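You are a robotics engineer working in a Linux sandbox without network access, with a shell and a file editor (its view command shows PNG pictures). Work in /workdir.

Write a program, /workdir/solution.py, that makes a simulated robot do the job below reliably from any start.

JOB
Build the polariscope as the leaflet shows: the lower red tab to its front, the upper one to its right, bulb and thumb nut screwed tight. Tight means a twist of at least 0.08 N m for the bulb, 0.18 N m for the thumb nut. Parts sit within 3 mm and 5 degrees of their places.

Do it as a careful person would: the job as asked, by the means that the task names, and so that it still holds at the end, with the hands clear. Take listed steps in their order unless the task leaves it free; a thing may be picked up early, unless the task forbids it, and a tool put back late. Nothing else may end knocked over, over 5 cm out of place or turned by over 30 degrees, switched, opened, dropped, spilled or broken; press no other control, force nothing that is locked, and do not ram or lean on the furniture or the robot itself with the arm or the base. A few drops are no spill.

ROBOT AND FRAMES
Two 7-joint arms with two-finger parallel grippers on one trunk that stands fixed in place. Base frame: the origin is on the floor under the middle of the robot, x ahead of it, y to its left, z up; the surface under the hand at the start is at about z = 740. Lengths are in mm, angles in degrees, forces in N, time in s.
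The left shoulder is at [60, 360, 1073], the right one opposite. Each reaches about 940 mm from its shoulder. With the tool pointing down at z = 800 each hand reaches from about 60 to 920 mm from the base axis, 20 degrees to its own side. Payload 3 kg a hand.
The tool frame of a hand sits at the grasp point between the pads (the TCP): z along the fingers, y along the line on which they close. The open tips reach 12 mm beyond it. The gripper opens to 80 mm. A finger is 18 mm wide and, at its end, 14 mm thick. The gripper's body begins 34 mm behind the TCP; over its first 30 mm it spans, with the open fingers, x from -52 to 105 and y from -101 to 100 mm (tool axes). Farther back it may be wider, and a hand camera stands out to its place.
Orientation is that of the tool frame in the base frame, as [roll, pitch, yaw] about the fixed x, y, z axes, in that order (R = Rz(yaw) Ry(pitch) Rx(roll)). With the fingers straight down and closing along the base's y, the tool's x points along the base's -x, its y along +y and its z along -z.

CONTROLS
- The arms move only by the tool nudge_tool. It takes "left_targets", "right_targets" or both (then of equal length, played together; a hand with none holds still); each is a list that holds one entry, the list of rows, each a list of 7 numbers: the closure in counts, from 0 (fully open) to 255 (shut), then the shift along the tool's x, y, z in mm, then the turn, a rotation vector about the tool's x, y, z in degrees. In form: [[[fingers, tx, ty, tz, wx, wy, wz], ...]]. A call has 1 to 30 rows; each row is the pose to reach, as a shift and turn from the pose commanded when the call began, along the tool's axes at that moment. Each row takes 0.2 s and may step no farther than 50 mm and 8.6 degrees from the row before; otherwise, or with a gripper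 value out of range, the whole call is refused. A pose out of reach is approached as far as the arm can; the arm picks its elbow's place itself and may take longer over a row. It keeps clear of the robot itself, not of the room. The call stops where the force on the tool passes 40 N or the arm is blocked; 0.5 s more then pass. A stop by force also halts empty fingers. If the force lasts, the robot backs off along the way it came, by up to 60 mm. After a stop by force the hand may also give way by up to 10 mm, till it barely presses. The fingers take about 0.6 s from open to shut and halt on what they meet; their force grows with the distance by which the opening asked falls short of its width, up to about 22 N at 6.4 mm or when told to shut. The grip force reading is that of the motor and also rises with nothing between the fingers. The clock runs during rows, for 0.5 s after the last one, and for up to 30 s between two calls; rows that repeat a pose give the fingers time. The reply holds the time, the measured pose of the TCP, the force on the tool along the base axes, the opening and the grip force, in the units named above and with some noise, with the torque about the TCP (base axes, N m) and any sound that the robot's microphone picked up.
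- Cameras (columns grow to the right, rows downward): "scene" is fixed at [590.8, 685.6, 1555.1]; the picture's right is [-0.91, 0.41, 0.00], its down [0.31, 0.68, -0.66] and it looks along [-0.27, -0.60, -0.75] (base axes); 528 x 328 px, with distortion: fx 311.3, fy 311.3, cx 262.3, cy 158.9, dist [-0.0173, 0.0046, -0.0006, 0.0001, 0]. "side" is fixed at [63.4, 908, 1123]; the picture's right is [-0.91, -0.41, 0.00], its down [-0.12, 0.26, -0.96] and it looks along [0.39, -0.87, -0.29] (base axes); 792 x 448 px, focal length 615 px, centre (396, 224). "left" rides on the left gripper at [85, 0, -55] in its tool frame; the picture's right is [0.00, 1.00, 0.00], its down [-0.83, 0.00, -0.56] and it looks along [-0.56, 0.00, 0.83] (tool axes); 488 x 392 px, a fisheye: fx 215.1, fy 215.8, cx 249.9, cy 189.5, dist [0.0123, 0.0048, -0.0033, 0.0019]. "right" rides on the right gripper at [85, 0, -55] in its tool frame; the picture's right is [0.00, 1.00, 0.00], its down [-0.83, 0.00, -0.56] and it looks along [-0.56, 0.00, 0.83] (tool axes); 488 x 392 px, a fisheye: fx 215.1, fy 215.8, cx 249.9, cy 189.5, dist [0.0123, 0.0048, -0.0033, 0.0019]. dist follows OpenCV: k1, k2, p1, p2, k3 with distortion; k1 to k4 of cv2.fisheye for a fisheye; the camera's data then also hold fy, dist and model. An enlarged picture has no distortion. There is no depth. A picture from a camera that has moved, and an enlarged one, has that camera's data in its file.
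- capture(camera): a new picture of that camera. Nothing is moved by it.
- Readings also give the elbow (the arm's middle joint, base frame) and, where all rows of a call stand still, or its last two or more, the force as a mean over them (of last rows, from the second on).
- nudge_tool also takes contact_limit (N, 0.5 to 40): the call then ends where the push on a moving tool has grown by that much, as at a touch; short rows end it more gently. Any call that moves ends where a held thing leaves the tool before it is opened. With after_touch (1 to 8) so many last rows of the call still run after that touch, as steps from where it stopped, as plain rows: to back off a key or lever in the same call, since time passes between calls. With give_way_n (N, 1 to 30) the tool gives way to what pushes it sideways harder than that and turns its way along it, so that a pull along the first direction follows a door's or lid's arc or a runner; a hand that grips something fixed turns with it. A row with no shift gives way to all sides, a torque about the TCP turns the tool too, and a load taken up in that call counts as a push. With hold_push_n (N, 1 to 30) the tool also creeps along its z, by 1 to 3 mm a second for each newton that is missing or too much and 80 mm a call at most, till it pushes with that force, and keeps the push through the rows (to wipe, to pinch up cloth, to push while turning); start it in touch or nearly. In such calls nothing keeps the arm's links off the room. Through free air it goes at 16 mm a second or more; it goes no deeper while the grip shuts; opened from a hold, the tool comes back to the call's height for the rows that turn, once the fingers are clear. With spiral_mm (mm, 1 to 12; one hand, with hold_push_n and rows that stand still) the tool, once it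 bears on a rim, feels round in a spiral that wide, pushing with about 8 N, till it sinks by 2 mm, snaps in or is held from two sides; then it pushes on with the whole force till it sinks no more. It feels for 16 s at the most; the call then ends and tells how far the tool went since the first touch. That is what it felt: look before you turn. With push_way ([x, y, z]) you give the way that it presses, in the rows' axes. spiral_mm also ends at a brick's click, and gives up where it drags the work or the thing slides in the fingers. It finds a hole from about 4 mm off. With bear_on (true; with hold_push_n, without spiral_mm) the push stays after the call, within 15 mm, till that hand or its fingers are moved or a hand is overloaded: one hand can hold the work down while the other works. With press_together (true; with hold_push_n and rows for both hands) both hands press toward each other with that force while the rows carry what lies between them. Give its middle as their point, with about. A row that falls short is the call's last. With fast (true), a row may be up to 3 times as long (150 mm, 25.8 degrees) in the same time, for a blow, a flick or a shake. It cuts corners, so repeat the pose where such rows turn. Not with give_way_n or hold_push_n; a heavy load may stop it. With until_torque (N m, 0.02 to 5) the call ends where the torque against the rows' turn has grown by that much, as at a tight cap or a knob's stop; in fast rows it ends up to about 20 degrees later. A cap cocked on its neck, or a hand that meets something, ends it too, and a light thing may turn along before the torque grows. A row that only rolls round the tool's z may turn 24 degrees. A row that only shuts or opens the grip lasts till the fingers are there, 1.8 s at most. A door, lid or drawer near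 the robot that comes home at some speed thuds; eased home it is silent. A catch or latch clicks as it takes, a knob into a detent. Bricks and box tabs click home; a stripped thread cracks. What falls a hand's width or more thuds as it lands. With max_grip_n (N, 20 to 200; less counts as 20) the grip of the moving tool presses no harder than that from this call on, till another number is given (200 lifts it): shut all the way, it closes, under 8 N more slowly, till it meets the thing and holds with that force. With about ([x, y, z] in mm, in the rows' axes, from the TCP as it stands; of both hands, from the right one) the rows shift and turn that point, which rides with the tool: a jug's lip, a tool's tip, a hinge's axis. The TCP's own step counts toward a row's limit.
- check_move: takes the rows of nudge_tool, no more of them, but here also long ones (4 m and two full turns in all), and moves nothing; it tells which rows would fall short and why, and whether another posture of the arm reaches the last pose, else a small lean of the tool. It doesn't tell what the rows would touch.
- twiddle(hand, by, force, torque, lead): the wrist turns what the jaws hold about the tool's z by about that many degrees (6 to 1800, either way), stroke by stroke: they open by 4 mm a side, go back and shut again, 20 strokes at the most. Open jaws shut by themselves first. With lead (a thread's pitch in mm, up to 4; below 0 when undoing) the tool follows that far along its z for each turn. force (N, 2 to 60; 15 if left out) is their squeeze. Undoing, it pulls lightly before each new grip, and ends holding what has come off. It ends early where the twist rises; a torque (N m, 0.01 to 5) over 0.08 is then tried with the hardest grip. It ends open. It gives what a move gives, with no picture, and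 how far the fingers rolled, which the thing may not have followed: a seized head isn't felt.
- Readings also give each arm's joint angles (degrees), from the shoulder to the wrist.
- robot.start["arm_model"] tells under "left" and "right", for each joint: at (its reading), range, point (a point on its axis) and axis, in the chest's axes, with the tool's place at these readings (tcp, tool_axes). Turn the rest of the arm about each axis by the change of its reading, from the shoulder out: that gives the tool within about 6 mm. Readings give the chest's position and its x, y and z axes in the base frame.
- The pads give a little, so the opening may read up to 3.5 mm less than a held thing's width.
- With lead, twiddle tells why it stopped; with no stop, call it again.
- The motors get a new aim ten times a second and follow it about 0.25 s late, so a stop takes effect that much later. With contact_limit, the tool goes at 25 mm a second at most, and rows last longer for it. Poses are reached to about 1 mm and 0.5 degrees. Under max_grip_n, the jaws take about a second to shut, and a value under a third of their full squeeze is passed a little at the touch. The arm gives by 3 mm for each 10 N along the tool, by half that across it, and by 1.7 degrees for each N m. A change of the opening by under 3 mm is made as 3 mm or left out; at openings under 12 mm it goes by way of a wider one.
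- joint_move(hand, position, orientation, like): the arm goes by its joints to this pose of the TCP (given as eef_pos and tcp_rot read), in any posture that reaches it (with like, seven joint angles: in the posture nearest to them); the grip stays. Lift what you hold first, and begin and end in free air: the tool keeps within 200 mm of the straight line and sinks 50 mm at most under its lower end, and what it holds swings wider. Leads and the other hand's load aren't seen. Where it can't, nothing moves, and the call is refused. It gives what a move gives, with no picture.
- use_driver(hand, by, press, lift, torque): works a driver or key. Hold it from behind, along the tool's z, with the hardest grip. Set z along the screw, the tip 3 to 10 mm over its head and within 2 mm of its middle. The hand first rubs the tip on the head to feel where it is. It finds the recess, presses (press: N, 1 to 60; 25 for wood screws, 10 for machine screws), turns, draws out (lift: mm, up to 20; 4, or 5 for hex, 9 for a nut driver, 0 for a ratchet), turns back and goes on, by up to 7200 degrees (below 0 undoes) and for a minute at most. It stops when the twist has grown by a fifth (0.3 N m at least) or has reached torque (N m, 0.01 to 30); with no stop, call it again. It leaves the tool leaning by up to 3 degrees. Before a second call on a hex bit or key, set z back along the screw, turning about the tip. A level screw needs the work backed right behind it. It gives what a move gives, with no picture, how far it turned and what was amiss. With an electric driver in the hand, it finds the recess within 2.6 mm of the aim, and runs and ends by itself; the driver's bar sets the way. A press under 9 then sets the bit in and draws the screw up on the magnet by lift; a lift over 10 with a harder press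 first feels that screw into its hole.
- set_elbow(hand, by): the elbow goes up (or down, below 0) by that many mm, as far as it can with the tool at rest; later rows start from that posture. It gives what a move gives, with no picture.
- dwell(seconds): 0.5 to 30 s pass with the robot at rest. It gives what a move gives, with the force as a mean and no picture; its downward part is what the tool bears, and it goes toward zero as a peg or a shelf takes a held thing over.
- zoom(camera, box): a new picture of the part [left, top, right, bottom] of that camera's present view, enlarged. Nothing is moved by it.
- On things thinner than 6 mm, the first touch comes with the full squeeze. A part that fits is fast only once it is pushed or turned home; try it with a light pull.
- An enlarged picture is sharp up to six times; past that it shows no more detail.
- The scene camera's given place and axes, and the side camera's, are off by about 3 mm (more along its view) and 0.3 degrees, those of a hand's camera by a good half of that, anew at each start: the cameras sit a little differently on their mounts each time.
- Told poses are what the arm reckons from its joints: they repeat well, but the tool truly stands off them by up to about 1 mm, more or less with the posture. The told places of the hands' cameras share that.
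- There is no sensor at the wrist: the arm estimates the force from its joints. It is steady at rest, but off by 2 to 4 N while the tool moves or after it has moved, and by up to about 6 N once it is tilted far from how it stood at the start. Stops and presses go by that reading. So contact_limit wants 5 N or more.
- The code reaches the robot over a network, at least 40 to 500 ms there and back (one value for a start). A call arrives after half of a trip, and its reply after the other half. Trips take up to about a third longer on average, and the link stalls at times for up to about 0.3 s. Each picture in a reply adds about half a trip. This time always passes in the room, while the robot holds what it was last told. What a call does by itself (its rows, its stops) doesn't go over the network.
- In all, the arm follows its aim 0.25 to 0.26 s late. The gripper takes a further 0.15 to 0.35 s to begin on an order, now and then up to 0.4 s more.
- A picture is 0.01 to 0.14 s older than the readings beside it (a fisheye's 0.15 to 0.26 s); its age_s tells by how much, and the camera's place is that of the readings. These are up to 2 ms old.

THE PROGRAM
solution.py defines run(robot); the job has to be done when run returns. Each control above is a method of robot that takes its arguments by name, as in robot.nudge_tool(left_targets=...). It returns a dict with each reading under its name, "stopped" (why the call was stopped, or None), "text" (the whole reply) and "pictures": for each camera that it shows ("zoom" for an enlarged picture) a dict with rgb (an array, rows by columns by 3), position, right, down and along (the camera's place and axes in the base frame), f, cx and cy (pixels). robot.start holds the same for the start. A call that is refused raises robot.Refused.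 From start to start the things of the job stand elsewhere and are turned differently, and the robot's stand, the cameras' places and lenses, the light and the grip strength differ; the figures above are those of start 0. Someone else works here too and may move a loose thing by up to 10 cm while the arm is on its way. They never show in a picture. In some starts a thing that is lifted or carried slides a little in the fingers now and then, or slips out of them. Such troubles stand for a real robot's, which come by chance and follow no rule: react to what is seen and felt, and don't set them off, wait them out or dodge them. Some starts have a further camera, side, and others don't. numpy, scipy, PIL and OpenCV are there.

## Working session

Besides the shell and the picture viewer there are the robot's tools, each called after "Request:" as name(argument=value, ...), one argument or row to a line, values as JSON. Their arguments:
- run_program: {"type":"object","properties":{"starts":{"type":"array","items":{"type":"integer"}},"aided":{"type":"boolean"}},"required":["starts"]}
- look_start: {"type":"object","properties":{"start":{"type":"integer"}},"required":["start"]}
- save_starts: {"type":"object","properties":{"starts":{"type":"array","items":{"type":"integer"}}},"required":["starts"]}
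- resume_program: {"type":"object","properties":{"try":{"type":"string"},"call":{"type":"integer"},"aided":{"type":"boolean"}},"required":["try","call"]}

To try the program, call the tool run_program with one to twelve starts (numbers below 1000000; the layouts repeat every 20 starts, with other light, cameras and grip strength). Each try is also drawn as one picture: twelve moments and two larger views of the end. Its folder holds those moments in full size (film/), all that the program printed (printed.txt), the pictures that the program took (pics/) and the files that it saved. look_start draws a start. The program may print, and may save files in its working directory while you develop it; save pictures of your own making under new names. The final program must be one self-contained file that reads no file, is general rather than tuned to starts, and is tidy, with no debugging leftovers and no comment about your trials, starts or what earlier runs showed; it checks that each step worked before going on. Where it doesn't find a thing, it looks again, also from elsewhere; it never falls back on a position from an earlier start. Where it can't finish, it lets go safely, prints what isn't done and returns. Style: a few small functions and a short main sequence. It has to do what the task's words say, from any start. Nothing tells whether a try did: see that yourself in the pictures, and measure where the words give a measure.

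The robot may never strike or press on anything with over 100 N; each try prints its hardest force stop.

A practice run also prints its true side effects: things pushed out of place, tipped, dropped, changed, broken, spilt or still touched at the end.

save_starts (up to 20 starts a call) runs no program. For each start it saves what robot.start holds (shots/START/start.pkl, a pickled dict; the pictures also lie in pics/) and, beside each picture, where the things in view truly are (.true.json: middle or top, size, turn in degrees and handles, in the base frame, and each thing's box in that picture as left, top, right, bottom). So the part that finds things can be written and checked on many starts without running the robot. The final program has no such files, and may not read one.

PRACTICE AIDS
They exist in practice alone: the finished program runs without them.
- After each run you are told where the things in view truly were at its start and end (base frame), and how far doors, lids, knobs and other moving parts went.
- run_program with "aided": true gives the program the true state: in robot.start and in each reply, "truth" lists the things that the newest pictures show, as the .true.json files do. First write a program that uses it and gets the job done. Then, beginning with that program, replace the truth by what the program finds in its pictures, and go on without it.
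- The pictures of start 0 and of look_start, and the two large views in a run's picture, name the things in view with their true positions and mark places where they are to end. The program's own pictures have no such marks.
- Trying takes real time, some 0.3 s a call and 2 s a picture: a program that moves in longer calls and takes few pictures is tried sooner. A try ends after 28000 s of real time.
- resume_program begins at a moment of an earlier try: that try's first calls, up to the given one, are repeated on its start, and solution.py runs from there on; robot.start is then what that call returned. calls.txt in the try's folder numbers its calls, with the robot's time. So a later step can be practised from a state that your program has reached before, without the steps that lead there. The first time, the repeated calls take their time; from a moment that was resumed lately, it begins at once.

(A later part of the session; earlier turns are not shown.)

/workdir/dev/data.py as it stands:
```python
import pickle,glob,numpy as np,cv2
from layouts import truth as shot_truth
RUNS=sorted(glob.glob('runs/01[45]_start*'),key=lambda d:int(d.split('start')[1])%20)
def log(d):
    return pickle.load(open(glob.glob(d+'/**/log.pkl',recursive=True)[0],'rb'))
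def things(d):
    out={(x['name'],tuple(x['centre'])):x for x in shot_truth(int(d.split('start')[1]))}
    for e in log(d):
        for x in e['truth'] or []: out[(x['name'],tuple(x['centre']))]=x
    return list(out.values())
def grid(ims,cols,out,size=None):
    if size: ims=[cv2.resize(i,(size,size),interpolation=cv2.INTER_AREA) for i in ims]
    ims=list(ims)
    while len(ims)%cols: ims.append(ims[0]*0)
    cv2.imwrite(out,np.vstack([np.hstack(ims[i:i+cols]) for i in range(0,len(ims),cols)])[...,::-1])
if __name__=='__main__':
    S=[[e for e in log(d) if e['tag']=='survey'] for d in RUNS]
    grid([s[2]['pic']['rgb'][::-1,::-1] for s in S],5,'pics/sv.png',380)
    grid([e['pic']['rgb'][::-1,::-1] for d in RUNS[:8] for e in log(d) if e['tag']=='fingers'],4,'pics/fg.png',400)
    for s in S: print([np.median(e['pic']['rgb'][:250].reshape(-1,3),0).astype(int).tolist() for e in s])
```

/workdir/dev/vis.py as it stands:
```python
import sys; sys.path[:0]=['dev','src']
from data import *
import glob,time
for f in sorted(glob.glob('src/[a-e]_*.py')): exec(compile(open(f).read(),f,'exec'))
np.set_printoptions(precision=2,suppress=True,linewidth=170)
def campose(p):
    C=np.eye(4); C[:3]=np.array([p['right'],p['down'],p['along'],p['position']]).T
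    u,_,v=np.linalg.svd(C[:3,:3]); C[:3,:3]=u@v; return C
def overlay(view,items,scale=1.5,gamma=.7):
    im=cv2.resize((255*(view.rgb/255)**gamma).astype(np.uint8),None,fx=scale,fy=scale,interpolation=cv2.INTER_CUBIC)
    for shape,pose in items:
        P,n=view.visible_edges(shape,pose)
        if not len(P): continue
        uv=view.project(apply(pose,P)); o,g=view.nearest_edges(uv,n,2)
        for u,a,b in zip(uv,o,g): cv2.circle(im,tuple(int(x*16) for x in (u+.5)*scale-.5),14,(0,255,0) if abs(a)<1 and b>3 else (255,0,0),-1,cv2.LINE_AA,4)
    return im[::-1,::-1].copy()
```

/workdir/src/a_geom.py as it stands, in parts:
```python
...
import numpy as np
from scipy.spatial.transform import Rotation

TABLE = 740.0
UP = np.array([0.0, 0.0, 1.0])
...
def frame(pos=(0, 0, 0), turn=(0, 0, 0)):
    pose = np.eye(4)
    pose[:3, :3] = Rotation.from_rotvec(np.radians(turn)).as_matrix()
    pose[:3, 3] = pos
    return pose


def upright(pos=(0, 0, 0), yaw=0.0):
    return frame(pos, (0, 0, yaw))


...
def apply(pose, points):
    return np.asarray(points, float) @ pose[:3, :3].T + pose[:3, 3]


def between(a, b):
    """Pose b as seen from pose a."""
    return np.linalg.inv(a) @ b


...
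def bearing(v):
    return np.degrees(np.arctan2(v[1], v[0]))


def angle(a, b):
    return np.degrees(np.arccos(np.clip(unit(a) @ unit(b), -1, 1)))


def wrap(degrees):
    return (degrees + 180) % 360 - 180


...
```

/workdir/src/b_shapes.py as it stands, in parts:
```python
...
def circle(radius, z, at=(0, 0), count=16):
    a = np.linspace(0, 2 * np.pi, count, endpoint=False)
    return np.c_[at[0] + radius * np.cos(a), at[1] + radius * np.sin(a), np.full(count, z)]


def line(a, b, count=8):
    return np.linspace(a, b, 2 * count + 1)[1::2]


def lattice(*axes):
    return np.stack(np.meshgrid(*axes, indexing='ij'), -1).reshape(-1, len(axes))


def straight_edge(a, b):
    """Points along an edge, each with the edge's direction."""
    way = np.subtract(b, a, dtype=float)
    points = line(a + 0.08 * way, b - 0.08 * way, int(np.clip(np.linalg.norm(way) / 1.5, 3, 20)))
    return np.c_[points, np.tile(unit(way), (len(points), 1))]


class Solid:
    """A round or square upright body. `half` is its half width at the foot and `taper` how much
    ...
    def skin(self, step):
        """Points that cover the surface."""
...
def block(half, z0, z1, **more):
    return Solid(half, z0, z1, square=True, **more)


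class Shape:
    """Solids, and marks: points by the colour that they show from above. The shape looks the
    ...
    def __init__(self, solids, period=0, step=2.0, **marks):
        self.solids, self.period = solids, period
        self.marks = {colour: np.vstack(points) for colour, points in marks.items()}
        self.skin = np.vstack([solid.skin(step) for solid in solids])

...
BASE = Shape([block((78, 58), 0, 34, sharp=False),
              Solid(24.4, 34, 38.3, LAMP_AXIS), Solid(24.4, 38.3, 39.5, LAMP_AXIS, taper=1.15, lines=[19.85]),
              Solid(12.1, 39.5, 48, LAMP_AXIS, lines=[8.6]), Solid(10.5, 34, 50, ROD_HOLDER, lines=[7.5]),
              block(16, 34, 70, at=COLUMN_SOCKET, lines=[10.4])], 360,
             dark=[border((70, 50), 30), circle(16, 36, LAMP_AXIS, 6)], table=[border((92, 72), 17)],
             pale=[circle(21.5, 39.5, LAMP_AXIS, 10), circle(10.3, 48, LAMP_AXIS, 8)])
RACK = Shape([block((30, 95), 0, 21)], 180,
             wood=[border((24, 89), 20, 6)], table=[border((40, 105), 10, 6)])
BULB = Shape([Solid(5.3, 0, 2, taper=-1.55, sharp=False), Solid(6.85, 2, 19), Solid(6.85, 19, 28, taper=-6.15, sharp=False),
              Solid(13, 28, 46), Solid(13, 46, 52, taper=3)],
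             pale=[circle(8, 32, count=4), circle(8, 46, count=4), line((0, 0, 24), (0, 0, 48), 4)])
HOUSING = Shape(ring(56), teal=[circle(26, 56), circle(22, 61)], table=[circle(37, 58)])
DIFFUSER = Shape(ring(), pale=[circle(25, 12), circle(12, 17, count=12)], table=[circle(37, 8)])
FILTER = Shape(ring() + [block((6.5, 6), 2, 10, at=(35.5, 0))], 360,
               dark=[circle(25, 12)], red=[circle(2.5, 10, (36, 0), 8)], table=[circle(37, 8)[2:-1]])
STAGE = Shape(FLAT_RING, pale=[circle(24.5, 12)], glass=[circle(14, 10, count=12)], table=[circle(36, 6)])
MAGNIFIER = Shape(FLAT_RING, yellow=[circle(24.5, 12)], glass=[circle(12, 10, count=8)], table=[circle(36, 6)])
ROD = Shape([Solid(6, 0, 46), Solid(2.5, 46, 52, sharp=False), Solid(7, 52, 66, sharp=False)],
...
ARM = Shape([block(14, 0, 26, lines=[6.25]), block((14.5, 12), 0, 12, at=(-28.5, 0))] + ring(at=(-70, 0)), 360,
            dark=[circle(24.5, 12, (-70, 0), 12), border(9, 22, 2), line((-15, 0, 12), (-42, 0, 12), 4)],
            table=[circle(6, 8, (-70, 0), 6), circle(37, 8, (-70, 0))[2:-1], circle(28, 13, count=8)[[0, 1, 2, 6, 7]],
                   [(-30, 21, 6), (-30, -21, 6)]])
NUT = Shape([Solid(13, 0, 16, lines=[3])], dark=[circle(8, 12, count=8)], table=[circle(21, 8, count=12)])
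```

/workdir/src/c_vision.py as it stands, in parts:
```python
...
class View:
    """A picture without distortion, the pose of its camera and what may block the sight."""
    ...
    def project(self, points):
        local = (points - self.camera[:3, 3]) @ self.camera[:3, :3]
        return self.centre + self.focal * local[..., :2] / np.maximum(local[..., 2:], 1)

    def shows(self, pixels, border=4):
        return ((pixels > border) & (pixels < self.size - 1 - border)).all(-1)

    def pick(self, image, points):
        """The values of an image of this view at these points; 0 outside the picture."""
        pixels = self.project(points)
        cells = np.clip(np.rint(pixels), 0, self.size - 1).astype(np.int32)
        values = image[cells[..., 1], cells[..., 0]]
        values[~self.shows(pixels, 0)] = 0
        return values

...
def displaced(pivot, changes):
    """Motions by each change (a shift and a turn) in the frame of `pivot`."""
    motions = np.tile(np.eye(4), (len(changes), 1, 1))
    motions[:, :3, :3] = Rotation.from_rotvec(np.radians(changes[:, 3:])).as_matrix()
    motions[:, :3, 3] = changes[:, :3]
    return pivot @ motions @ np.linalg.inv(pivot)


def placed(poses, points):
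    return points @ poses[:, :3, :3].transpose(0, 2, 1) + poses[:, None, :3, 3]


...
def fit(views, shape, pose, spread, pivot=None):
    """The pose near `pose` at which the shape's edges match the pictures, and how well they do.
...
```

View /workdir/pics/f.png

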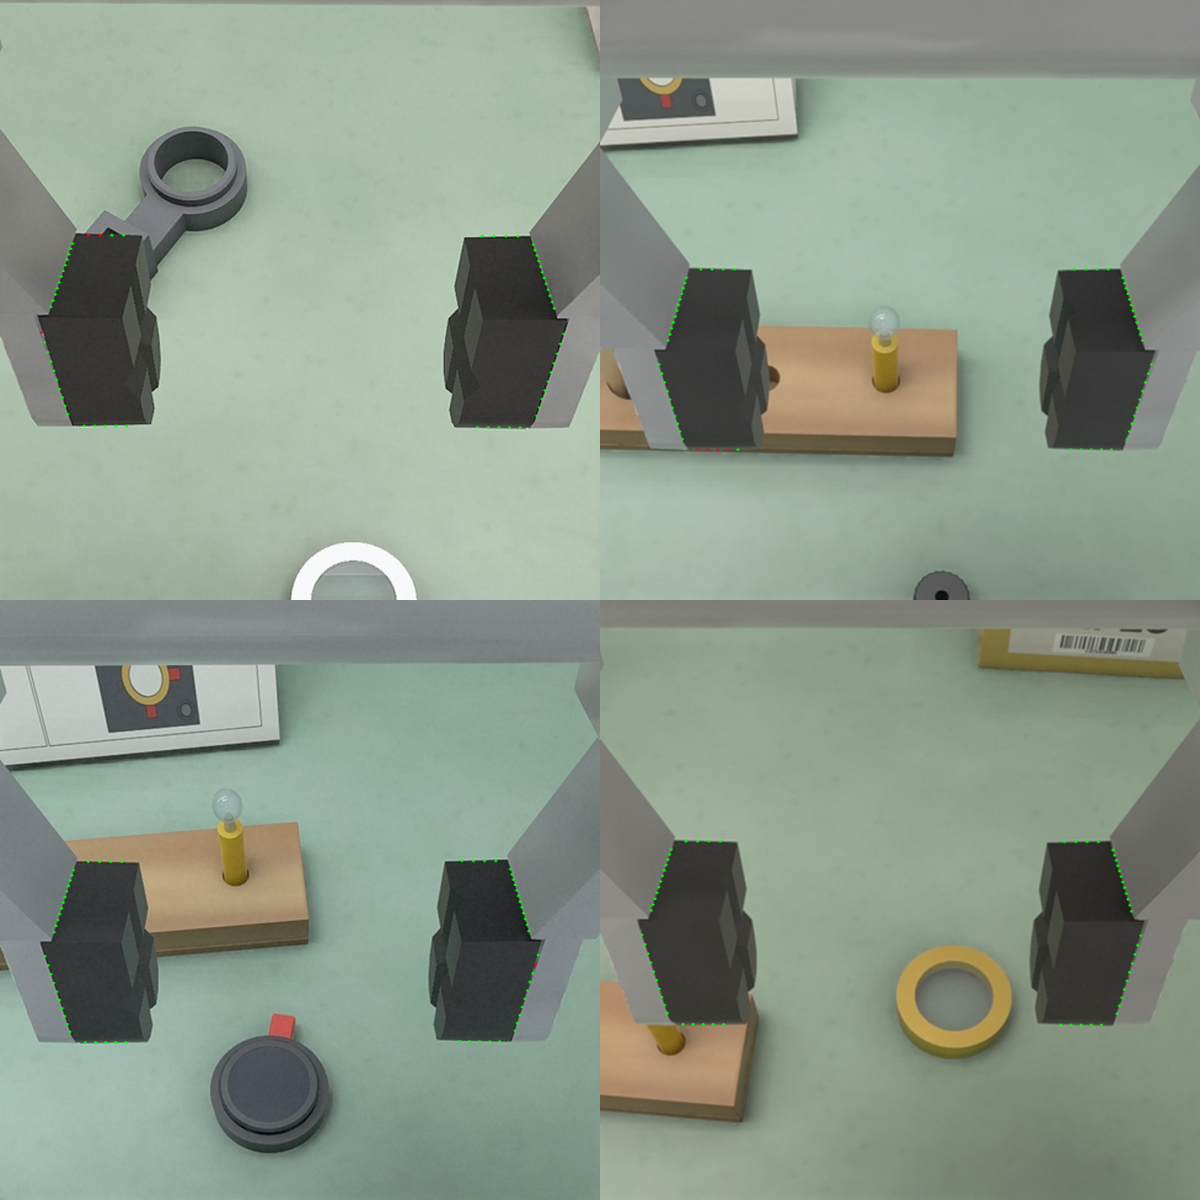

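```bash
cd /workdir; cat >> dev/vis.py <<'E'
def true_pose(t):
    n=t['name']; c=np.array(t['centre']); y=t['yaw']; foot=t['foot_top_z'][0]
    d=lambda a:np.array([np.cos(np.radians(a)),np.sin(np.radians(a)),0])
    at=np.array([c[0],c[1],foot])
    if n=='polariscope base': return 'base',upright(at,y+90)
    if n=='parts rack': return 'rack',upright(at,y+90)
    if n=='leaflet': return 'leaflet',upright(at,y+90)
    if n=='polarising filter': return 'filter',upright(at-6.5*d(y-90),y-90)
    if n=='filter arm': return 'arm',upright(at+42.5*d(y+90),y+90)
    if n=='bulb' and t['tilt']>45: return 'lying',upright(c-26*d(y+90),y+90)@frame(turn=(0,90,0))
    k={'lamp housing':'housing','diffuser ring':'diffuser','stage ring':'stage','magnifier ring':'magnifier','thumb nut':'nut','bulb':'bulb','conoscope rod':'rod','square column':'column'}.get(n)
    return k,upright(at,y)
SH=dict(base=BASE,rack=RACK,filter=FILTER,arm=ARM,lying=BULB,bulb=BULB,housing=HOUSING,diffuser=DIFFUSER,stage=STAGE,magnifier=MAGNIFIER,nut=NUT,rod=ROD,column=COLUMN)
E
cat > dev/col.py <<'E'
exec(open('dev/vis.py').read())
import collections
def feats(rgb):
    im=cv2.GaussianBlur(rgb.astype(np.float32),(0,0),.7)+10
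    r,g,b=im.transpose(2,0,1)
    green=(g>1.08*r)&(g>1.04*b)&(r>.65*g)
    l=np.log(im/np.median(im[green],0))
    return np.dstack([l[...,1],l[...,0]-l[...,1],l[...,2]-l[...,1]])
S=collections.defaultdict(list)
for d in RUNS:
    T=[true_pose(t) for t in things(d)]
    for e in log(d):
        if e['tag']!='survey': continue
        v=View(e['pic'],campose(e['pic'])); F=feats(v.rgb)
        for k,P in T:
            if k not in SH: continue
            if abs(P[1,3]-v.camera[1,3])>220: continue
            for c,pts in SH[k].marks.items():
                W=apply(P,pts); ok=v.shows(v.project(W)); S[(c,k)].append(v.pick(F,W)[ok])
import matplotlib; matplotlib.use('Agg')
for k in sorted(S):
    x=np.vstack(S[k]); print(k,len(x),*[np.percentile(x[:,i],[5,50,95]) for i in range(3)])
E
python3 dev/col.py 2>&1 | tail -40 || true
```

```text
Traceback (most recent call last):
  File "/workdir/dev/col.py", line 20, in <module>
    import matplotlib; matplotlib.use('Agg')
    ^^^^^^^^^^^^^^^^^
ModuleNotFoundError: No module named 'matplotlib'
```

```bash
cd /workdir; sed -i '/matplotlib/d' dev/col.py; python3 dev/col.py
```

```text
('dark', 'arm') 744 [-0.89 -0.52 -0.33] [0.09 0.13 0.15] [0.12 0.17 0.19]
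('dark', 'base') 1014 [-0.8  -0.37 -0.04] [0.12 0.15 0.18] [0.12 0.17 0.19]
('dark', 'filter') 1072 [-1.24 -0.81 -0.37] [0.06 0.16 0.21] [0.05 0.13 0.16]
('dark', 'nut') 232 [-0.94 -0.61 -0.28] [0.13 0.17 0.19] [0.1  0.13 0.15]
('glass', 'magnifier') 240 [-0.46 -0.25  0.42] [0.05 0.08 0.16] [0.02 0.07 0.1 ]
('glass', 'stage') 396 [-0.26 -0.15  0.36] [0.02 0.04 0.14] [0.1  0.11 0.13]
('pale', 'base') 702 [-0.3   0.28  0.45] [0.14 0.16 0.2 ] [0.09 0.15 0.17]
('pale', 'bulb') 168 [-0.02  0.38  0.51] [0.15 0.18 0.22] [0.03 0.09 0.14]
('pale', 'diffuser') 1036 [0.07 0.34 0.45] [0.13 0.18 0.19] [0.08 0.1  0.12]
('pale', 'lying') 192 [-0.3   0.31  0.47] [0.05 0.18 0.2 ] [0.03 0.09 0.14]
('pale', 'stage') 528 [0.02 0.37 0.49] [0.12 0.16 0.18] [0.11 0.14 0.17]
('red', 'filter') 536 [-0.92 -0.66 -0.2 ] [0.58 1.04 1.31] [0.01 0.06 0.1 ]
('table', 'arm') 806 [-0.42 -0.11  0.05] [-0.01  0.02  0.06] [-0.01  0.01  0.04]
('table', 'base') 780 [-0.23 -0.02  0.09] [-0.    0.03  0.06] [-0.01  0.02  0.04]
('table', 'diffuser') 592 [-0.19 -0.05  0.06] [-0.01  0.02  0.05] [-0.01  0.01  0.03]
('table', 'filter') 871 [-0.2  -0.03  0.09] [-0.01  0.02  0.06] [-0.01  0.01  0.04]
('table', 'housing') 576 [-0.72 -0.07  0.07] [-0.51  0.01  0.05] [-0.01  0.01  0.07]
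('table', 'magnifier') 480 [-0.27 -0.05  0.08] [-0.01  0.02  0.08] [-0.08  0.    0.03]
('table', 'nut') 348 [-0.2   0.    0.13] [-0.01  0.02  0.06] [-0.01  0.01  0.04]
('table', 'rack') 912 [-0.32 -0.05  0.13] [-0.    0.04  0.16] [-0.04  0.02  0.05]
('table', 'stage') 528 [-0.21 -0.06  0.07] [-0.01  0.02  0.07] [-0.01  0.01  0.05]
('teal', 'housing') 1152 [-0.51 -0.17 -0.04] [-0.62 -0.34 -0.12] [0.08 0.13 0.15]
('wood', 'rack') 912 [-0.39 -0.19 -0.01] [0.23 0.39 0.44] [-0.21 -0.12 -0.05]
('yellow', 'magnifier') 480 [-0.07  0.17  0.51] [0.16 0.33 0.37] [-0.65 -0.54 -0.09]
('yellow', 'rod') 296 [-0.63 -0.23  0.33] [0.18 0.37 0.45] [-1.13 -0.54  0.07]
```

```bash
cd /workdir; python3 - <<'E'
s=open('src/b_shapes.py').read()
s+='''LEAFLET = Shape([block((2, 212), 0, 3.5 * (k + 1) * 1.98, at=(-95 + 4 * k, 0), sharp=False) for k in range(39)], 360, 6.0,
                pale=[line((-92, -205, 8), (-92, 205, 8), 14), line((-92, 205, 8), (-50, 205, 82), 5),
                      line((-92, -205, 8), (-50, -205, 82), 5)],
                table=[line((-108, -205, 0), (-108, 205, 0), 10), line((-100, 222, 0), (-85, 222, 0), 4),
                       line((-100, -222, 0), (-85, -222, 0), 4)])
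LYING = frame((0, 0, 13), (0, 90, 0)) @ frame((0, 0, -37))
LYING_BULB = Shape([], 360, pale=[apply(LYING, BULB.marks['pale'])], table=[(22, 0, 13), (0, 19, 13), (0, -19, 13), (15, 17, 13), (15, -17, 13), (-28, 14, 13), (-28, -14, 13)])
'''
open('src/b_shapes.py','w').write(s.replace("self.skin = np.vstack([solid.skin(step) for solid in solids])","self.skin = np.vstack([solid.skin(step) for solid in solids] or [np.zeros((1,3))])"))
s=open('src/c_vision.py').read()
s+='''

COLOURS = {  # least and most brightness, redness and blueness, as log ratios to the table's
    'table': ((-0.8, -0.08, -0.06), (0.35, 0.10, 0.07)), 'dark': ((-3.0, 0.05, 0.05), (-0.05, 0.26, 0.25)),
    'pale': ((-0.2, 0.10, 0.02), (1.0, 0.27, 0.22)), 'glass': ((-0.6, -0.02, 0.045), (1.0, 0.20, 0.20)),
    'red': ((-2.0, 0.45, -0.15), (0.5, 3.0, 0.25)), 'teal': ((-1.5, -2.0, 0.03), (0.4, -0.08, 0.30)),
    'wood': ((-0.9, 0.24, -0.30), (0.3, 0.60, 0.0)), 'yellow': ((-1.0, 0.12, -3.0), (1.0, 0.55, -0.2))}


def colour_maps(rgb):
    """For each colour, where the picture has it. The green table serves as the white card."""
    image = cv2.GaussianBlur(rgb.astype(np.float32), (0, 0), 0.7) + 10
    red, green, blue = image.transpose(2, 0, 1)
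    table = (green > 1.08 * red) & (green > 1.04 * blue) & (red > 0.65 * green)
    red, green, blue = np.log(image / np.median(image[table], 0)).transpose(2, 0, 1)
    tint = np.dstack([green, red - green, blue - green])
    return {name: cv2.GaussianBlur(cv2.inRange(tint, *limits).astype(np.float32) / 255, (0, 0), 1.0)
            for name, limits in COLOURS.items()}


def likeness(view, shape, poses):
    """For each pose, how well the shape's marks show their colours."""
    shares = [view.pick(view.colours[colour], placed(poses, points)).mean(1) for colour, points in shape.marks.items()]
    return np.prod(shares, 0) ** (1 / len(shares))


def stances(spots):
    """Upright poses from rows of x, y, z and yaw."""
    return displaced(np.eye(4), np.c_[spots[:, :3], np.zeros((len(spots), 2)), spots[:, 3]])


def covered_spots(views):
    """The points of the table top that something hides from one of the views."""
    spots = lattice(np.arange(180, 1000, 6.0), np.arange(-750, 750, 6.0), [TABLE])
    bare = np.array([view.pick(view.colours['table'], spots + 5 * UP) > 0.6 for view in views])
    shown = np.array([view.shows(view.project(spots)) for view in views])
    hull = Delaunay(spots[bare.any(0), :2][::7])
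    return spots[(shown & ~bare).any(0) & (hull.find_simplex(spots[:, :2]) >= 0)]


def sightings(views, shape, spots, count=5):
    """The poses on these spots that best match the shape's colours, each with its likeness and view."""
    def rate(rows):
        poses = stances(rows)
        return np.array([likeness(view, shape, poses) for view in views])

    yaws = np.arange(0, shape.period or 1, 20.0)
    rows = np.c_[np.repeat(spots, len(yaws), 0), np.tile(yaws, len(spots))]
    merit = rate(rows).max(0)
    around = lattice([-4, -2, 0, 2, 4], [-4, -2, 0, 2, 4], [0], np.arange(-12, 13, 3) if shape.period else [0])
    found = []
    for _ in range(count):
        best = rows[merit.argmax()]
        merit[np.linalg.norm(rows[:, :2] - best[:2], axis=1) < 15] = -1
        for _ in range(3):
            rating = rate(best + around)
            best = best + around[(rating.max(0) + 0.2 * rating.mean(0)).argmax()]
        rating = rate(best[None])[:, 0]
        found.append((stances(best[None])[0], rating.max(), views[rating.argmax()]))
    return found
'''
open('src/c_vision.py','w').write(s)
s=open('src/a_geom.py').read()
open('src/a_geom.py','w').write(s.replace("from scipy.spatial.transform","from scipy.spatial import Delaunay\nfrom scipy.spatial.transform"))
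E
cat > dev/det.py <<'E'
exec(open('dev/vis.py').read())
PAD=dict(zt=10,zp=-5,zf=-4.67,y1=9.3,y2=9.3,y3=8.1,y4=8.28)
def segs(p):
    o=p['o']; E=[]
    for s in (-1,1):
        E+=[((9,s*(o+1),p['zt']),(9,s*(o+9),p['zt'])), ((9,s*(o+p['y1']),p['zp']),(9,s*(o+p['y2']),p['zt'])), ((-9,s*(o+1),p['zf']),(-9,s*(o+8),p['zf'])),
            ((9,s*(o+p['y3']),p['zp']),(-9,s*(o+p['y4']),p['zf']))]
    return E
class Pads(Shape):
    def __init__(s,p):
        s.E=np.vstack([straight_edge(np.array(a),np.array(b)) for a,b in segs(p)]*2); s.skin=s.E[:,:3]
    def edges(s,eye): return s.E
    def contains(s,P): return np.zeros(P.shape[:-1],bool)
def survey_views(d):
    L=log(d); M={}
    for e in L:
        if e['tag']=='fingers':
            m=between(e['tool'],campose(e['pic'])); T,_=fit([View(e['pic'],m)],Pads(dict(PAD,o=e['opening']/2)),np.eye(4),(2,2,2.5,0,0,.2)); M[e['side']]=between(T,m)
    V=[View(e['pic'],e['tool']@M[e['side']]) for e in L if e['tag']=='survey']
    for v in V: v.colours=colour_maps(v.rgb)
    return V
if __name__=='__main__':
  import collections
  R=collections.defaultdict(list)
  for d in RUNS:
    t0=time.time(); V=survey_views(d); spots=covered_spots(V); T=[true_pose(t) for t in things(d)]
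    for k,sh in dict(base=BASE,rack=RACK,leaflet=LEAFLET,housing=HOUSING,diffuser=DIFFUSER,stage=STAGE,magnifier=MAGNIFIER,filter=FILTER,arm=ARM,nut=NUT,lying=LYING_BULB).items():
        tr=[P for kk,P in T if kk==k]; good=[];bad=[]
        for P,like,v in sightings(V,sh,spots):
            sup=0
            if k=='lying':
                P,sup=fit([v],BULB,P@LYING,(2,2,0,0,0,10),frame(P[:3,3]))
            elif k!='leaflet': P,sup=fit([v],sh,P,(2,2,0,0,0,4 if sh.period else 0))
            e=[(np.linalg.norm(P[:2,3]-Q[:2,3]),abs(wrap((bearing(P[:3,2 if k=='lying' else 0])-bearing(Q[:3,2 if k=='lying' else 0]))*360/(sh.period or 1e9)))*sh.period/360) for Q in tr]
            e=min(e) if e else (999,0)
            (good if e[0]<(25 if k=='leaflet' else 9) else bad).append((like,sup,*e))
        good=sorted(good,key=lambda g:-g[0]-g[1])[:len(tr)]; bad=max(bad,key=lambda g:g[0]+g[1]) if bad else (0,0,0,0)
        R[k].append((d.split('start')[1],len(tr),good,bad))
    print(d,len(spots),round(time.time()-t0,1),end='; ')
  print()
  for k,rs in R.items():
    G=np.array([g for r in rs for g in r[2]]); B=np.array([r[3] for r in rs])
    print(k,'missed',[r[0] for r in rs if len(r[2])<r[1]],'good min',G.min(0)[:2],'med',np.median(G,0),'max err',G.max(0)[2:],'min sum %.2f'%G[:,:2].sum(1).min(),'| worst bad',B[B[:,:2].sum(1).argmax()],rs[B[:,:2].sum(1).argmax()][0],'bad max',B.max(0)[:2])
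E
time python3 dev/det.py
```

```text
runs/014_start20 8359 15.0; runs/014_start21 8345 14.4; runs/014_start2 8819 15.0; runs/014_start3 8537 15.1; runs/014_start4 11151 18.3; runs/014_start5 9401 15.9; runs/014_start6 9642 16.0; runs/014_start7 8957 15.0; runs/014_start8 9869 16.2; runs/014_start9 9950 16.2; runs/015_start10 10597 16.7; runs/015_start11 10659 16.3; runs/015_start12 10456 16.0; runs/015_start13 10967 16.8; runs/015_start14 11309 17.2; runs/015_start15 8450 14.0; runs/015_start16 8378 13.8; runs/015_start17 10330 16.3; runs/015_start18 8787 15.2; runs/015_start19 11627 19.2; 
base missed [] good min [0.94 0.69] med [0.96 0.76 1.22 0.31] max err [2.87 0.59] min sum 1.67 | worst bad [ 0.81  0.61 36.26 90.79] 14 bad max [0.82 0.61]
rack missed [] good min [0.9  0.76] med [0.95 0.91 1.35 0.31] max err [3.67 0.56] min sum 1.70 | worst bad [0.75 0.64 9.42 1.33] 7 bad max [0.77 0.64]
leaflet missed [] good min [0.88 0.  ] med [0.95 0.   2.53 1.  ] max err [6. 1.] min sum 0.88 | worst bad [ 0.85  0.   97.05  4.  ] 13 bad max [0.85 0.  ]
housing missed [] good min [0.85 0.63] med [0.94 0.72 1.23 0.  ] max err [2.72 0.  ] min sum 1.57 | worst bad [ 0.81  0.52 34.17  0.  ] 16 bad max [0.81 0.52]
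diffuser missed [] good min [0.98 0.54] med [1.   0.62 2.12 0.  ] max err [4.33 0.  ] min sum 1.54 | worst bad [  0.92   0.51 166.79   0.  ] 14 bad max [0.92 0.6 ]
stage missed [] good min [0.99 0.76] med [1.   0.91 1.06 0.  ] max err [1.96 0.  ] min sum 1.76 | worst bad [  0.99   0.78 166.01   0.  ] 10 bad max [1.   0.78]
magnifier missed [] good min [0.81 0.82] med [0.97 0.93 1.36 0.  ] max err [2.56 0.  ] min sum 1.68 | worst bad [  0.45   0.53 681.75   0.  ] 2 bad max [0.5  0.56]
filter missed [] good min [0.92 0.63] med [0.99 0.69 1.37 0.56] max err [ 4.72 16.5 ] min sum 1.59 | worst bad [ 0.68  0.36 11.44 21.85] 2 bad max [0.68 0.36]
arm missed [] good min [0.98 0.62] med [1.   0.69 1.27 0.49] max err [3.03 4.37] min sum 1.62 | worst bad [  0.81   0.44 124.69 137.14] 6 bad max [0.82 0.44]
nut missed [] good min [0.99 0.7 ] med [1.   0.84 1.15 0.  ] max err [2.63 0.  ] min sum 1.69 | worst bad [  0.86   0.59 581.53   0.  ] 12 bad max [0.88 0.6 ]
lying missed ['2', '11', '14', '15', '16', '19'] good min [0.99 0.47] med [1.   0.58 2.33 1.73] max err [ 8.3  18.25] min sum 1.46 | worst bad [  1.     0.59  53.17 179.31] 2 bad max [1.   0.62]
real	5m18.907s
user	4m44.049s
sys	0m37.154s
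```

```bash
cd /workdir; python3 - <<'E'
s=open('src/b_shapes.py').read()
s=s[:s.index('LEAFLET =')].replace("np.vstack([solid.skin(step) for solid in solids] or [np.zeros((1,3))])","np.vstack([solid.skin(step) for solid in solids])")
s=s.replace('''             pale=[circle(8, 32, count=4), circle(8, 46, count=4), line((0, 0, 24), (0, 0, 48), 4)])''','''             pale=[circle(8, 32, count=4), circle(8, 46, count=4), line((0, 0, 24), (0, 0, 48), 4)],
             grey=[line((0, 0, 2), (0, 0, 20), 5)],
             table=[(0, 0, 60), (0, 19, 37), (0, -19, 37), (0, 17, 52), (0, -17, 52), (0, 14, 8), (0, -14, 8)])''')
s+='''LEAFLET = Shape([block((2, 212), 7 * k, 7 * k + 7, at=(4 * k - 95, 0), sharp=False) for k in range(39)], 360, 4.0,
                pale=[line((-92, -205, 8), (-92, 205, 8), 14), line((-92, 205, 8), (-50, 205, 82), 5),
                      line((-92, -205, 8), (-50, -205, 82), 5)],
                table=[line((-108, -205, 0), (-108, 205, 0), 10), line((-100, 222, 0), (-85, 222, 0), 4),
                       line((-100, -222, 0), (-85, -222, 0), 4)])
LYING = frame((-37, 0, 13), (0, 90, 0))  # the bulb on its side, the middle of its glass over the origin


class Pads:
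    """The outlines of the black finger pads, in the tool frame."""

    def __init__(self, opening):
        corners = [((9, 1, 10), (9, 9, 10)), ((9, 9.3, -5), (9, 9.3, 10)),
                   ((-9, 1, -4.67), (-9, 8, -4.67)), ((9, 8.1, -5), (-9, 8.28, -4.67))]
        ends = [(np.array(pair) + (0, opening / 2, 0)) * (1, side, 1) for pair in corners for side in (1, -1)]
        self.outlines = np.vstack([straight_edge(*pair) for pair in ends])
        self.skin = self.outlines[:, :3]

    def edges(self, eye):
        return self.outlines

    def contains(self, points):
        return np.zeros(points.shape[:-1], bool)


def fingers(opening):
    """Tips and splayed shanks, in the tool frame."""
    steps = [(-5, 12, 7), (-13, -5, 11), (-21, -13, 16), (-34, -21, 20)]
    return Shape([block((9, 7), z0, z1, at=(0, side * (opening / 2 + middle)))
                  for z0, z1, middle in steps for side in (1, -1)], step=3.0)


PALM = Shape([block((24, 102), -50, -31), block((27, 102), -70, -50), block((32, 102), -100, -70),
              block((13, 20), -80, -39, at=(-41, 0)), block((21, 17), -84, -37, at=(92, 0)),
              block((22, 8), -100, -60, at=(52, 0)), Solid(47, -100, -92), block((47, 100), -145, -97)], step=6.0)
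'''
open('src/b_shapes.py','w').write(s)
s=open('src/c_vision.py').read()
s=s.replace("'glass': ((-0.6, -0.02, 0.045), (1.0, 0.20, 0.20))","'glass': ((-0.6, -0.02, 0.045), (0.3, 0.13, 0.20))")
s=s.replace("(1.0, 0.55, -0.2))}","(1.0, 0.55, -0.2)),\n    'grey': ((-3.0, 0.07, 0.03), (1.0, 0.27, 0.25))}")
s=s.replace('''    shares = [view.pick(view.colours[colour], placed(poses, points)).mean(1) for colour, points in shape.marks.items()]
    return np.prod(shares, 0) ** (1 / len(shares))
''','''    rating = view.shows(view.project(poses[:, :3, 3])).astype(float)
    for colour, points in shape.marks.items():
        live = rating > 0.15
        rating[live] *= view.pick(view.colours[colour], placed(poses[live], points)).mean(1)
        rating[~live] = 0
    return rating ** (1 / len(shape.marks))
''')
s=s[:s.index('def sightings')]+'''def sightings(views, shape, spots, lie, count=5):
    """Where on these spots the shape may be, lying as `lie` says: a few poses, each with a rating up to 2."""
    def rate(rows):
        poses = stances(rows) @ lie
        return np.array([likeness(view, shape, poses) for view in views])

    period = shape.period if lie[2, 2] > 0.9 else 360
    yaws = np.arange(0, period or 1, 20.0)
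    rows = np.c_[np.repeat(spots, len(yaws), 0), np.tile(yaws, len(spots))]
    merit = rate(rows).max(0)
    around = lattice([-4, -2, 0, 2, 4], [-4, -2, 0, 2, 4], [0], np.arange(-12, 13, 3) if period else [0])
    found = []
    for _ in range(count):
        best = rows[merit.argmax()]
        merit[np.linalg.norm(rows[:, :2] - best[:2], axis=1) < 15] = -1
        for _ in range(3):
            rating = rate(best + around)
            best = best + around[(rating.max(0) + 0.2 * rating.mean(0)).argmax()]
        rating = rate(best[None])[:, 0]
        pose, support = stances(best[None])[0] @ lie, 0.6
        if shape is not LEAFLET:
            pose, support = fit([views[rating.argmax()]], shape, pose, (2, 2, 0, 0, 0, 4 * bool(period)), frame(best[:3]))
        found.append((pose, rating.max() + support))
    return found
'''
open('src/c_vision.py','w').write(s)

s=open('dev/det.py').read()
s=s[s.index('def survey_views'):]
s="exec(open('dev/vis.py').read())\n"+s.replace("Pads(dict(PAD,o=e['opening']/2))","Pads(e['opening'])").replace("lying=LYING_BULB","lying=BULB")
a=s.index("        for P,like,v in sightings"); b=s.index("            e=[(np")
s=s[:a]+"        per=360 if k=='lying' else sh.period\n        for P,like in sightings(V,sh,spots,LYING if k=='lying' else np.eye(4)):\n            sup=0\n"+s[b:].replace('sh.period','per')
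open('dev/det.py','w').write(s)
E
time python3 dev/det.py
```

```text
runs/014_start20 8329 12.7; runs/014_start21 8334 12.3; runs/014_start2 10561 14.2; runs/014_start3 8589 12.9; runs/014_start4 11146 14.2; runs/014_start5 10616 13.7; runs/014_start6 9191 13.0; runs/014_start7 8797 12.9; runs/014_start8 9839 13.8; runs/014_start9 10933 14.3; runs/015_start10 10623 13.9; runs/015_start11 8814 13.3; runs/015_start12 10451 13.8; runs/015_start13 10958 14.0; runs/015_start14 11867 14.8; runs/015_start15 8397 14.1; runs/015_start16 9017 14.2; runs/015_start17 10394 14.5; runs/015_start18 8823 13.2; runs/015_start19 10097 13.9; 
base missed [] good min [1.67 0.  ] med [1.73 0.   1.1  0.29] max err [2.84 0.69] min sum 1.67 | worst bad [ 1.42  0.   36.34 90.95] 14 bad max [1.42 0.  ]
rack missed [] good min [1.71 0.  ] med [1.86 0.   1.32 0.31] max err [3.6  0.56] min sum 1.71 | worst bad [1.37 0.   9.82 1.66] 7 bad max [1.37 0.  ]
leaflet missed [] good min [1.47 0.  ] med [1.55 0.   2.53 1.  ] max err [6. 1.] min sum 1.47 | worst bad [ 1.45  0.   97.05  4.  ] 13 bad max [1.45 0.  ]
housing missed [] good min [1.52 0.  ] med [1.65 0.   1.45 0.  ] max err [5.28 0.  ] min sum 1.52 | worst bad [ 1.33  0.   34.18  0.  ] 16 bad max [1.33 0.  ]
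diffuser missed [] good min [1.54 0.  ] med [1.6  0.   2.17 0.  ] max err [4.26 0.  ] min sum 1.54 | worst bad [  1.42   0.   166.95   0.  ] 14 bad max [1.42 0.  ]
stage missed [] good min [1.73 0.  ] med [1.91 0.   0.99 0.  ] max err [2.04 0.  ] min sum 1.73 | worst bad [ 1.1   0.   10.87  0.  ] 4 bad max [1.1 0. ]
magnifier missed ['6'] good min [1.69 0.  ] med [1.88 0.   1.3  0.  ] max err [2.26 0.  ] min sum 1.69 | worst bad [  0.98   0.   506.44   0.  ] 20 bad max [0.98 0.  ]
filter missed [] good min [1.58 0.  ] med [1.68 0.   1.39 0.57] max err [ 4.75 16.54] min sum 1.58 | worst bad [ 1.04  0.   11.43 21.62] 2 bad max [1.04 0.  ]
arm missed [] good min [1.62 0.  ] med [1.7  0.   1.26 0.37] max err [2.41 6.46] min sum 1.62 | worst bad [  1.26   0.   124.72 137.15] 6 bad max [1.26 0.  ]
nut missed [] good min [1.69 0.  ] med [1.83 0.   1.18 0.  ] max err [2.65 0.  ] min sum 1.69 | worst bad [  1.45   0.   581.51   0.  ] 12 bad max [1.45 0.  ]
lying missed ['5', '14', '16', '19'] good min [1.32 0.  ] med [1.55 0.   3.67 2.37] max err [ 8.05 16.88] min sum 1.32 | worst bad [  1.59   0.    55.43 174.64] 11 bad max [1.59 0.  ]
real	4m34.281s
user	4m46.008s
sys	0m28.872s
```

```bash
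cd /workdir; sed -i 's/yellow=\[circle(24.5, 12)\], glass=\[circle(12, 10, count=8)\], /yellow=[circle(24.5, 12)], /' src/b_shapes.py; cat > dev/det2.py <<'E'
import sys; sys.path[:0]=['dev']
from det import *
ims=[]
for d in RUNS:
    T=[true_pose(t) for t in things(d)]; tr=[P for k,P in T if k=='lying']
    if not tr: continue
    V=survey_views(d); spots=covered_spots(V); Q=tr[0]
    F=sightings(V,BULB,spots,LYING); print(d,[(np.linalg.norm(apply(P,(0,0,37))-apply(Q,(0,0,37))).round(1),round(angle(P[:3,2],Q[:3,2])),r.round(2)) for P,r in F],'truth like',[likeness(v,BULB,Q[None])[0].round(2) for v in V])
    if int(d.split('start')[1]) in (5,14,16,19,11,2):
      for v in V[2:]:
        u=v.project(apply(Q,(0,0,26))); im=cv2.getRectSubPix(v.rgb,(70,70),tuple(map(float,u))); im=cv2.resize(im,None,fx=4,fy=4,interpolation=cv2.INTER_CUBIC)
        for c,col in dict(pale=(0,0,255),grey=(255,0,255),table=(255,255,0)).items():
            for p in v.project(apply(Q,BULB.marks[c])): cv2.circle(im,tuple(((p-u+35)*4).astype(int)),2,col,-1)
        ims.append(im)
grid(ims,6,'pics/f.png')
E
python3 dev/det2.py | sed 's/np.float64//g'
```

```text
runs/014_start20 [((1.3), 1, (1.58)), ((689.5), 5, (1.42)), ((737.0), 104, (1.39)), ((21.2), 177, (1.29)), ((714.9), 76, (1.26))] truth like [(0.98), (0.0), (1.0), (0.98)]
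runs/014_start21 [((0.6), 0, (1.59)), ((18.9), 178, (1.31)), ((698.4), 22, (1.41)), ((736.8), 67, (1.2)), ((639.3), 53, (1.38))] truth like [(0.93), (0.0), (0.99), (1.0)]
runs/014_start2 [((21.0), 180, (1.58)), ((682.5), 163, (1.41)), ((3.5), 2, (1.32)), ((722.9), 94, (1.37)), ((637.4), 165, (1.26))] truth like [(0.78), (0.0), (0.88), (0.82)]
runs/014_start5 [((4.5), 27, (1.47)), ((607.7), 70, (1.36)), ((657.6), 34, (1.32)), ((22.6), 162, (1.36)), ((230.6), 162, (1.51))] truth like [(0.58), (0.0), (0.72), (0.0)]
runs/014_start8 [((3.7), 17, (1.52)), ((711.6), 128, (1.35)), ((17.7), 180, (1.29)), ((649.5), 50, (1.25)), ((753.2), 132, (1.27))] truth like [(0.84), (0.0), (0.95), (0.89)]
runs/015_start10 [((1.7), 0, (1.59)), ((641.4), 174, (1.46)), ((695.3), 82, (1.32)), ((21.3), 179, (1.39)), ((573.6), 85, (1.27))] truth like [(0.79), (0.0), (0.99), (0.6)]
runs/015_start11 [((19.2), 175, (1.59)), ((697.5), 84, (1.34)), ((5.7), 3, (1.37)), ((650.6), 173, (1.42)), ((675.9), 95, (1.38))] truth like [(0.8), (0.0), (0.84), (0.84)]
runs/015_start14 [((622.3), 3, (1.37)), ((672.2), 102, (1.29)), ((19.3), 176, (1.46)), ((107.6), 52, (1.32)), ((126.9), 134, (1.38))] truth like [(0.64), (0.0), (0.73), (0.0)]
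runs/015_start15 [((19.0), 161, (1.55)), ((1.1), 6, (1.35)), ((668.9), 13, (1.47)), ((615.0), 64, (1.29)), ((731.7), 75, (1.27))] truth like [(0.83), (0.0), (0.81), (0.82)]
runs/015_start16 [((23.9), 172, (1.24)), ((851.0), 116, (1.46)), ((898.9), 17, (1.36)), ((877.0), 162, (1.37)), ((803.1), 117, (1.31))] truth like [(0.0), (0.0), (0.78), (0.83)]
runs/015_start18 [((2.4), 8, (1.58)), ((517.3), 167, (1.35)), ((19.3), 179, (1.33)), ((565.5), 91, (1.29)), ((408.1), 90, (1.31))] truth like [(0.99), (0.93), (0.99), (0.92)]
runs/015_start19 [((20.2), 179, (1.54)), ((671.3), 118, (1.29)), ((706.1), 174, (1.17)), ((8.5), 11, (1.33)), ((644.3), 10, (1.25))] truth like [(0.77), (0.0), (0.84), (0.85)]
```

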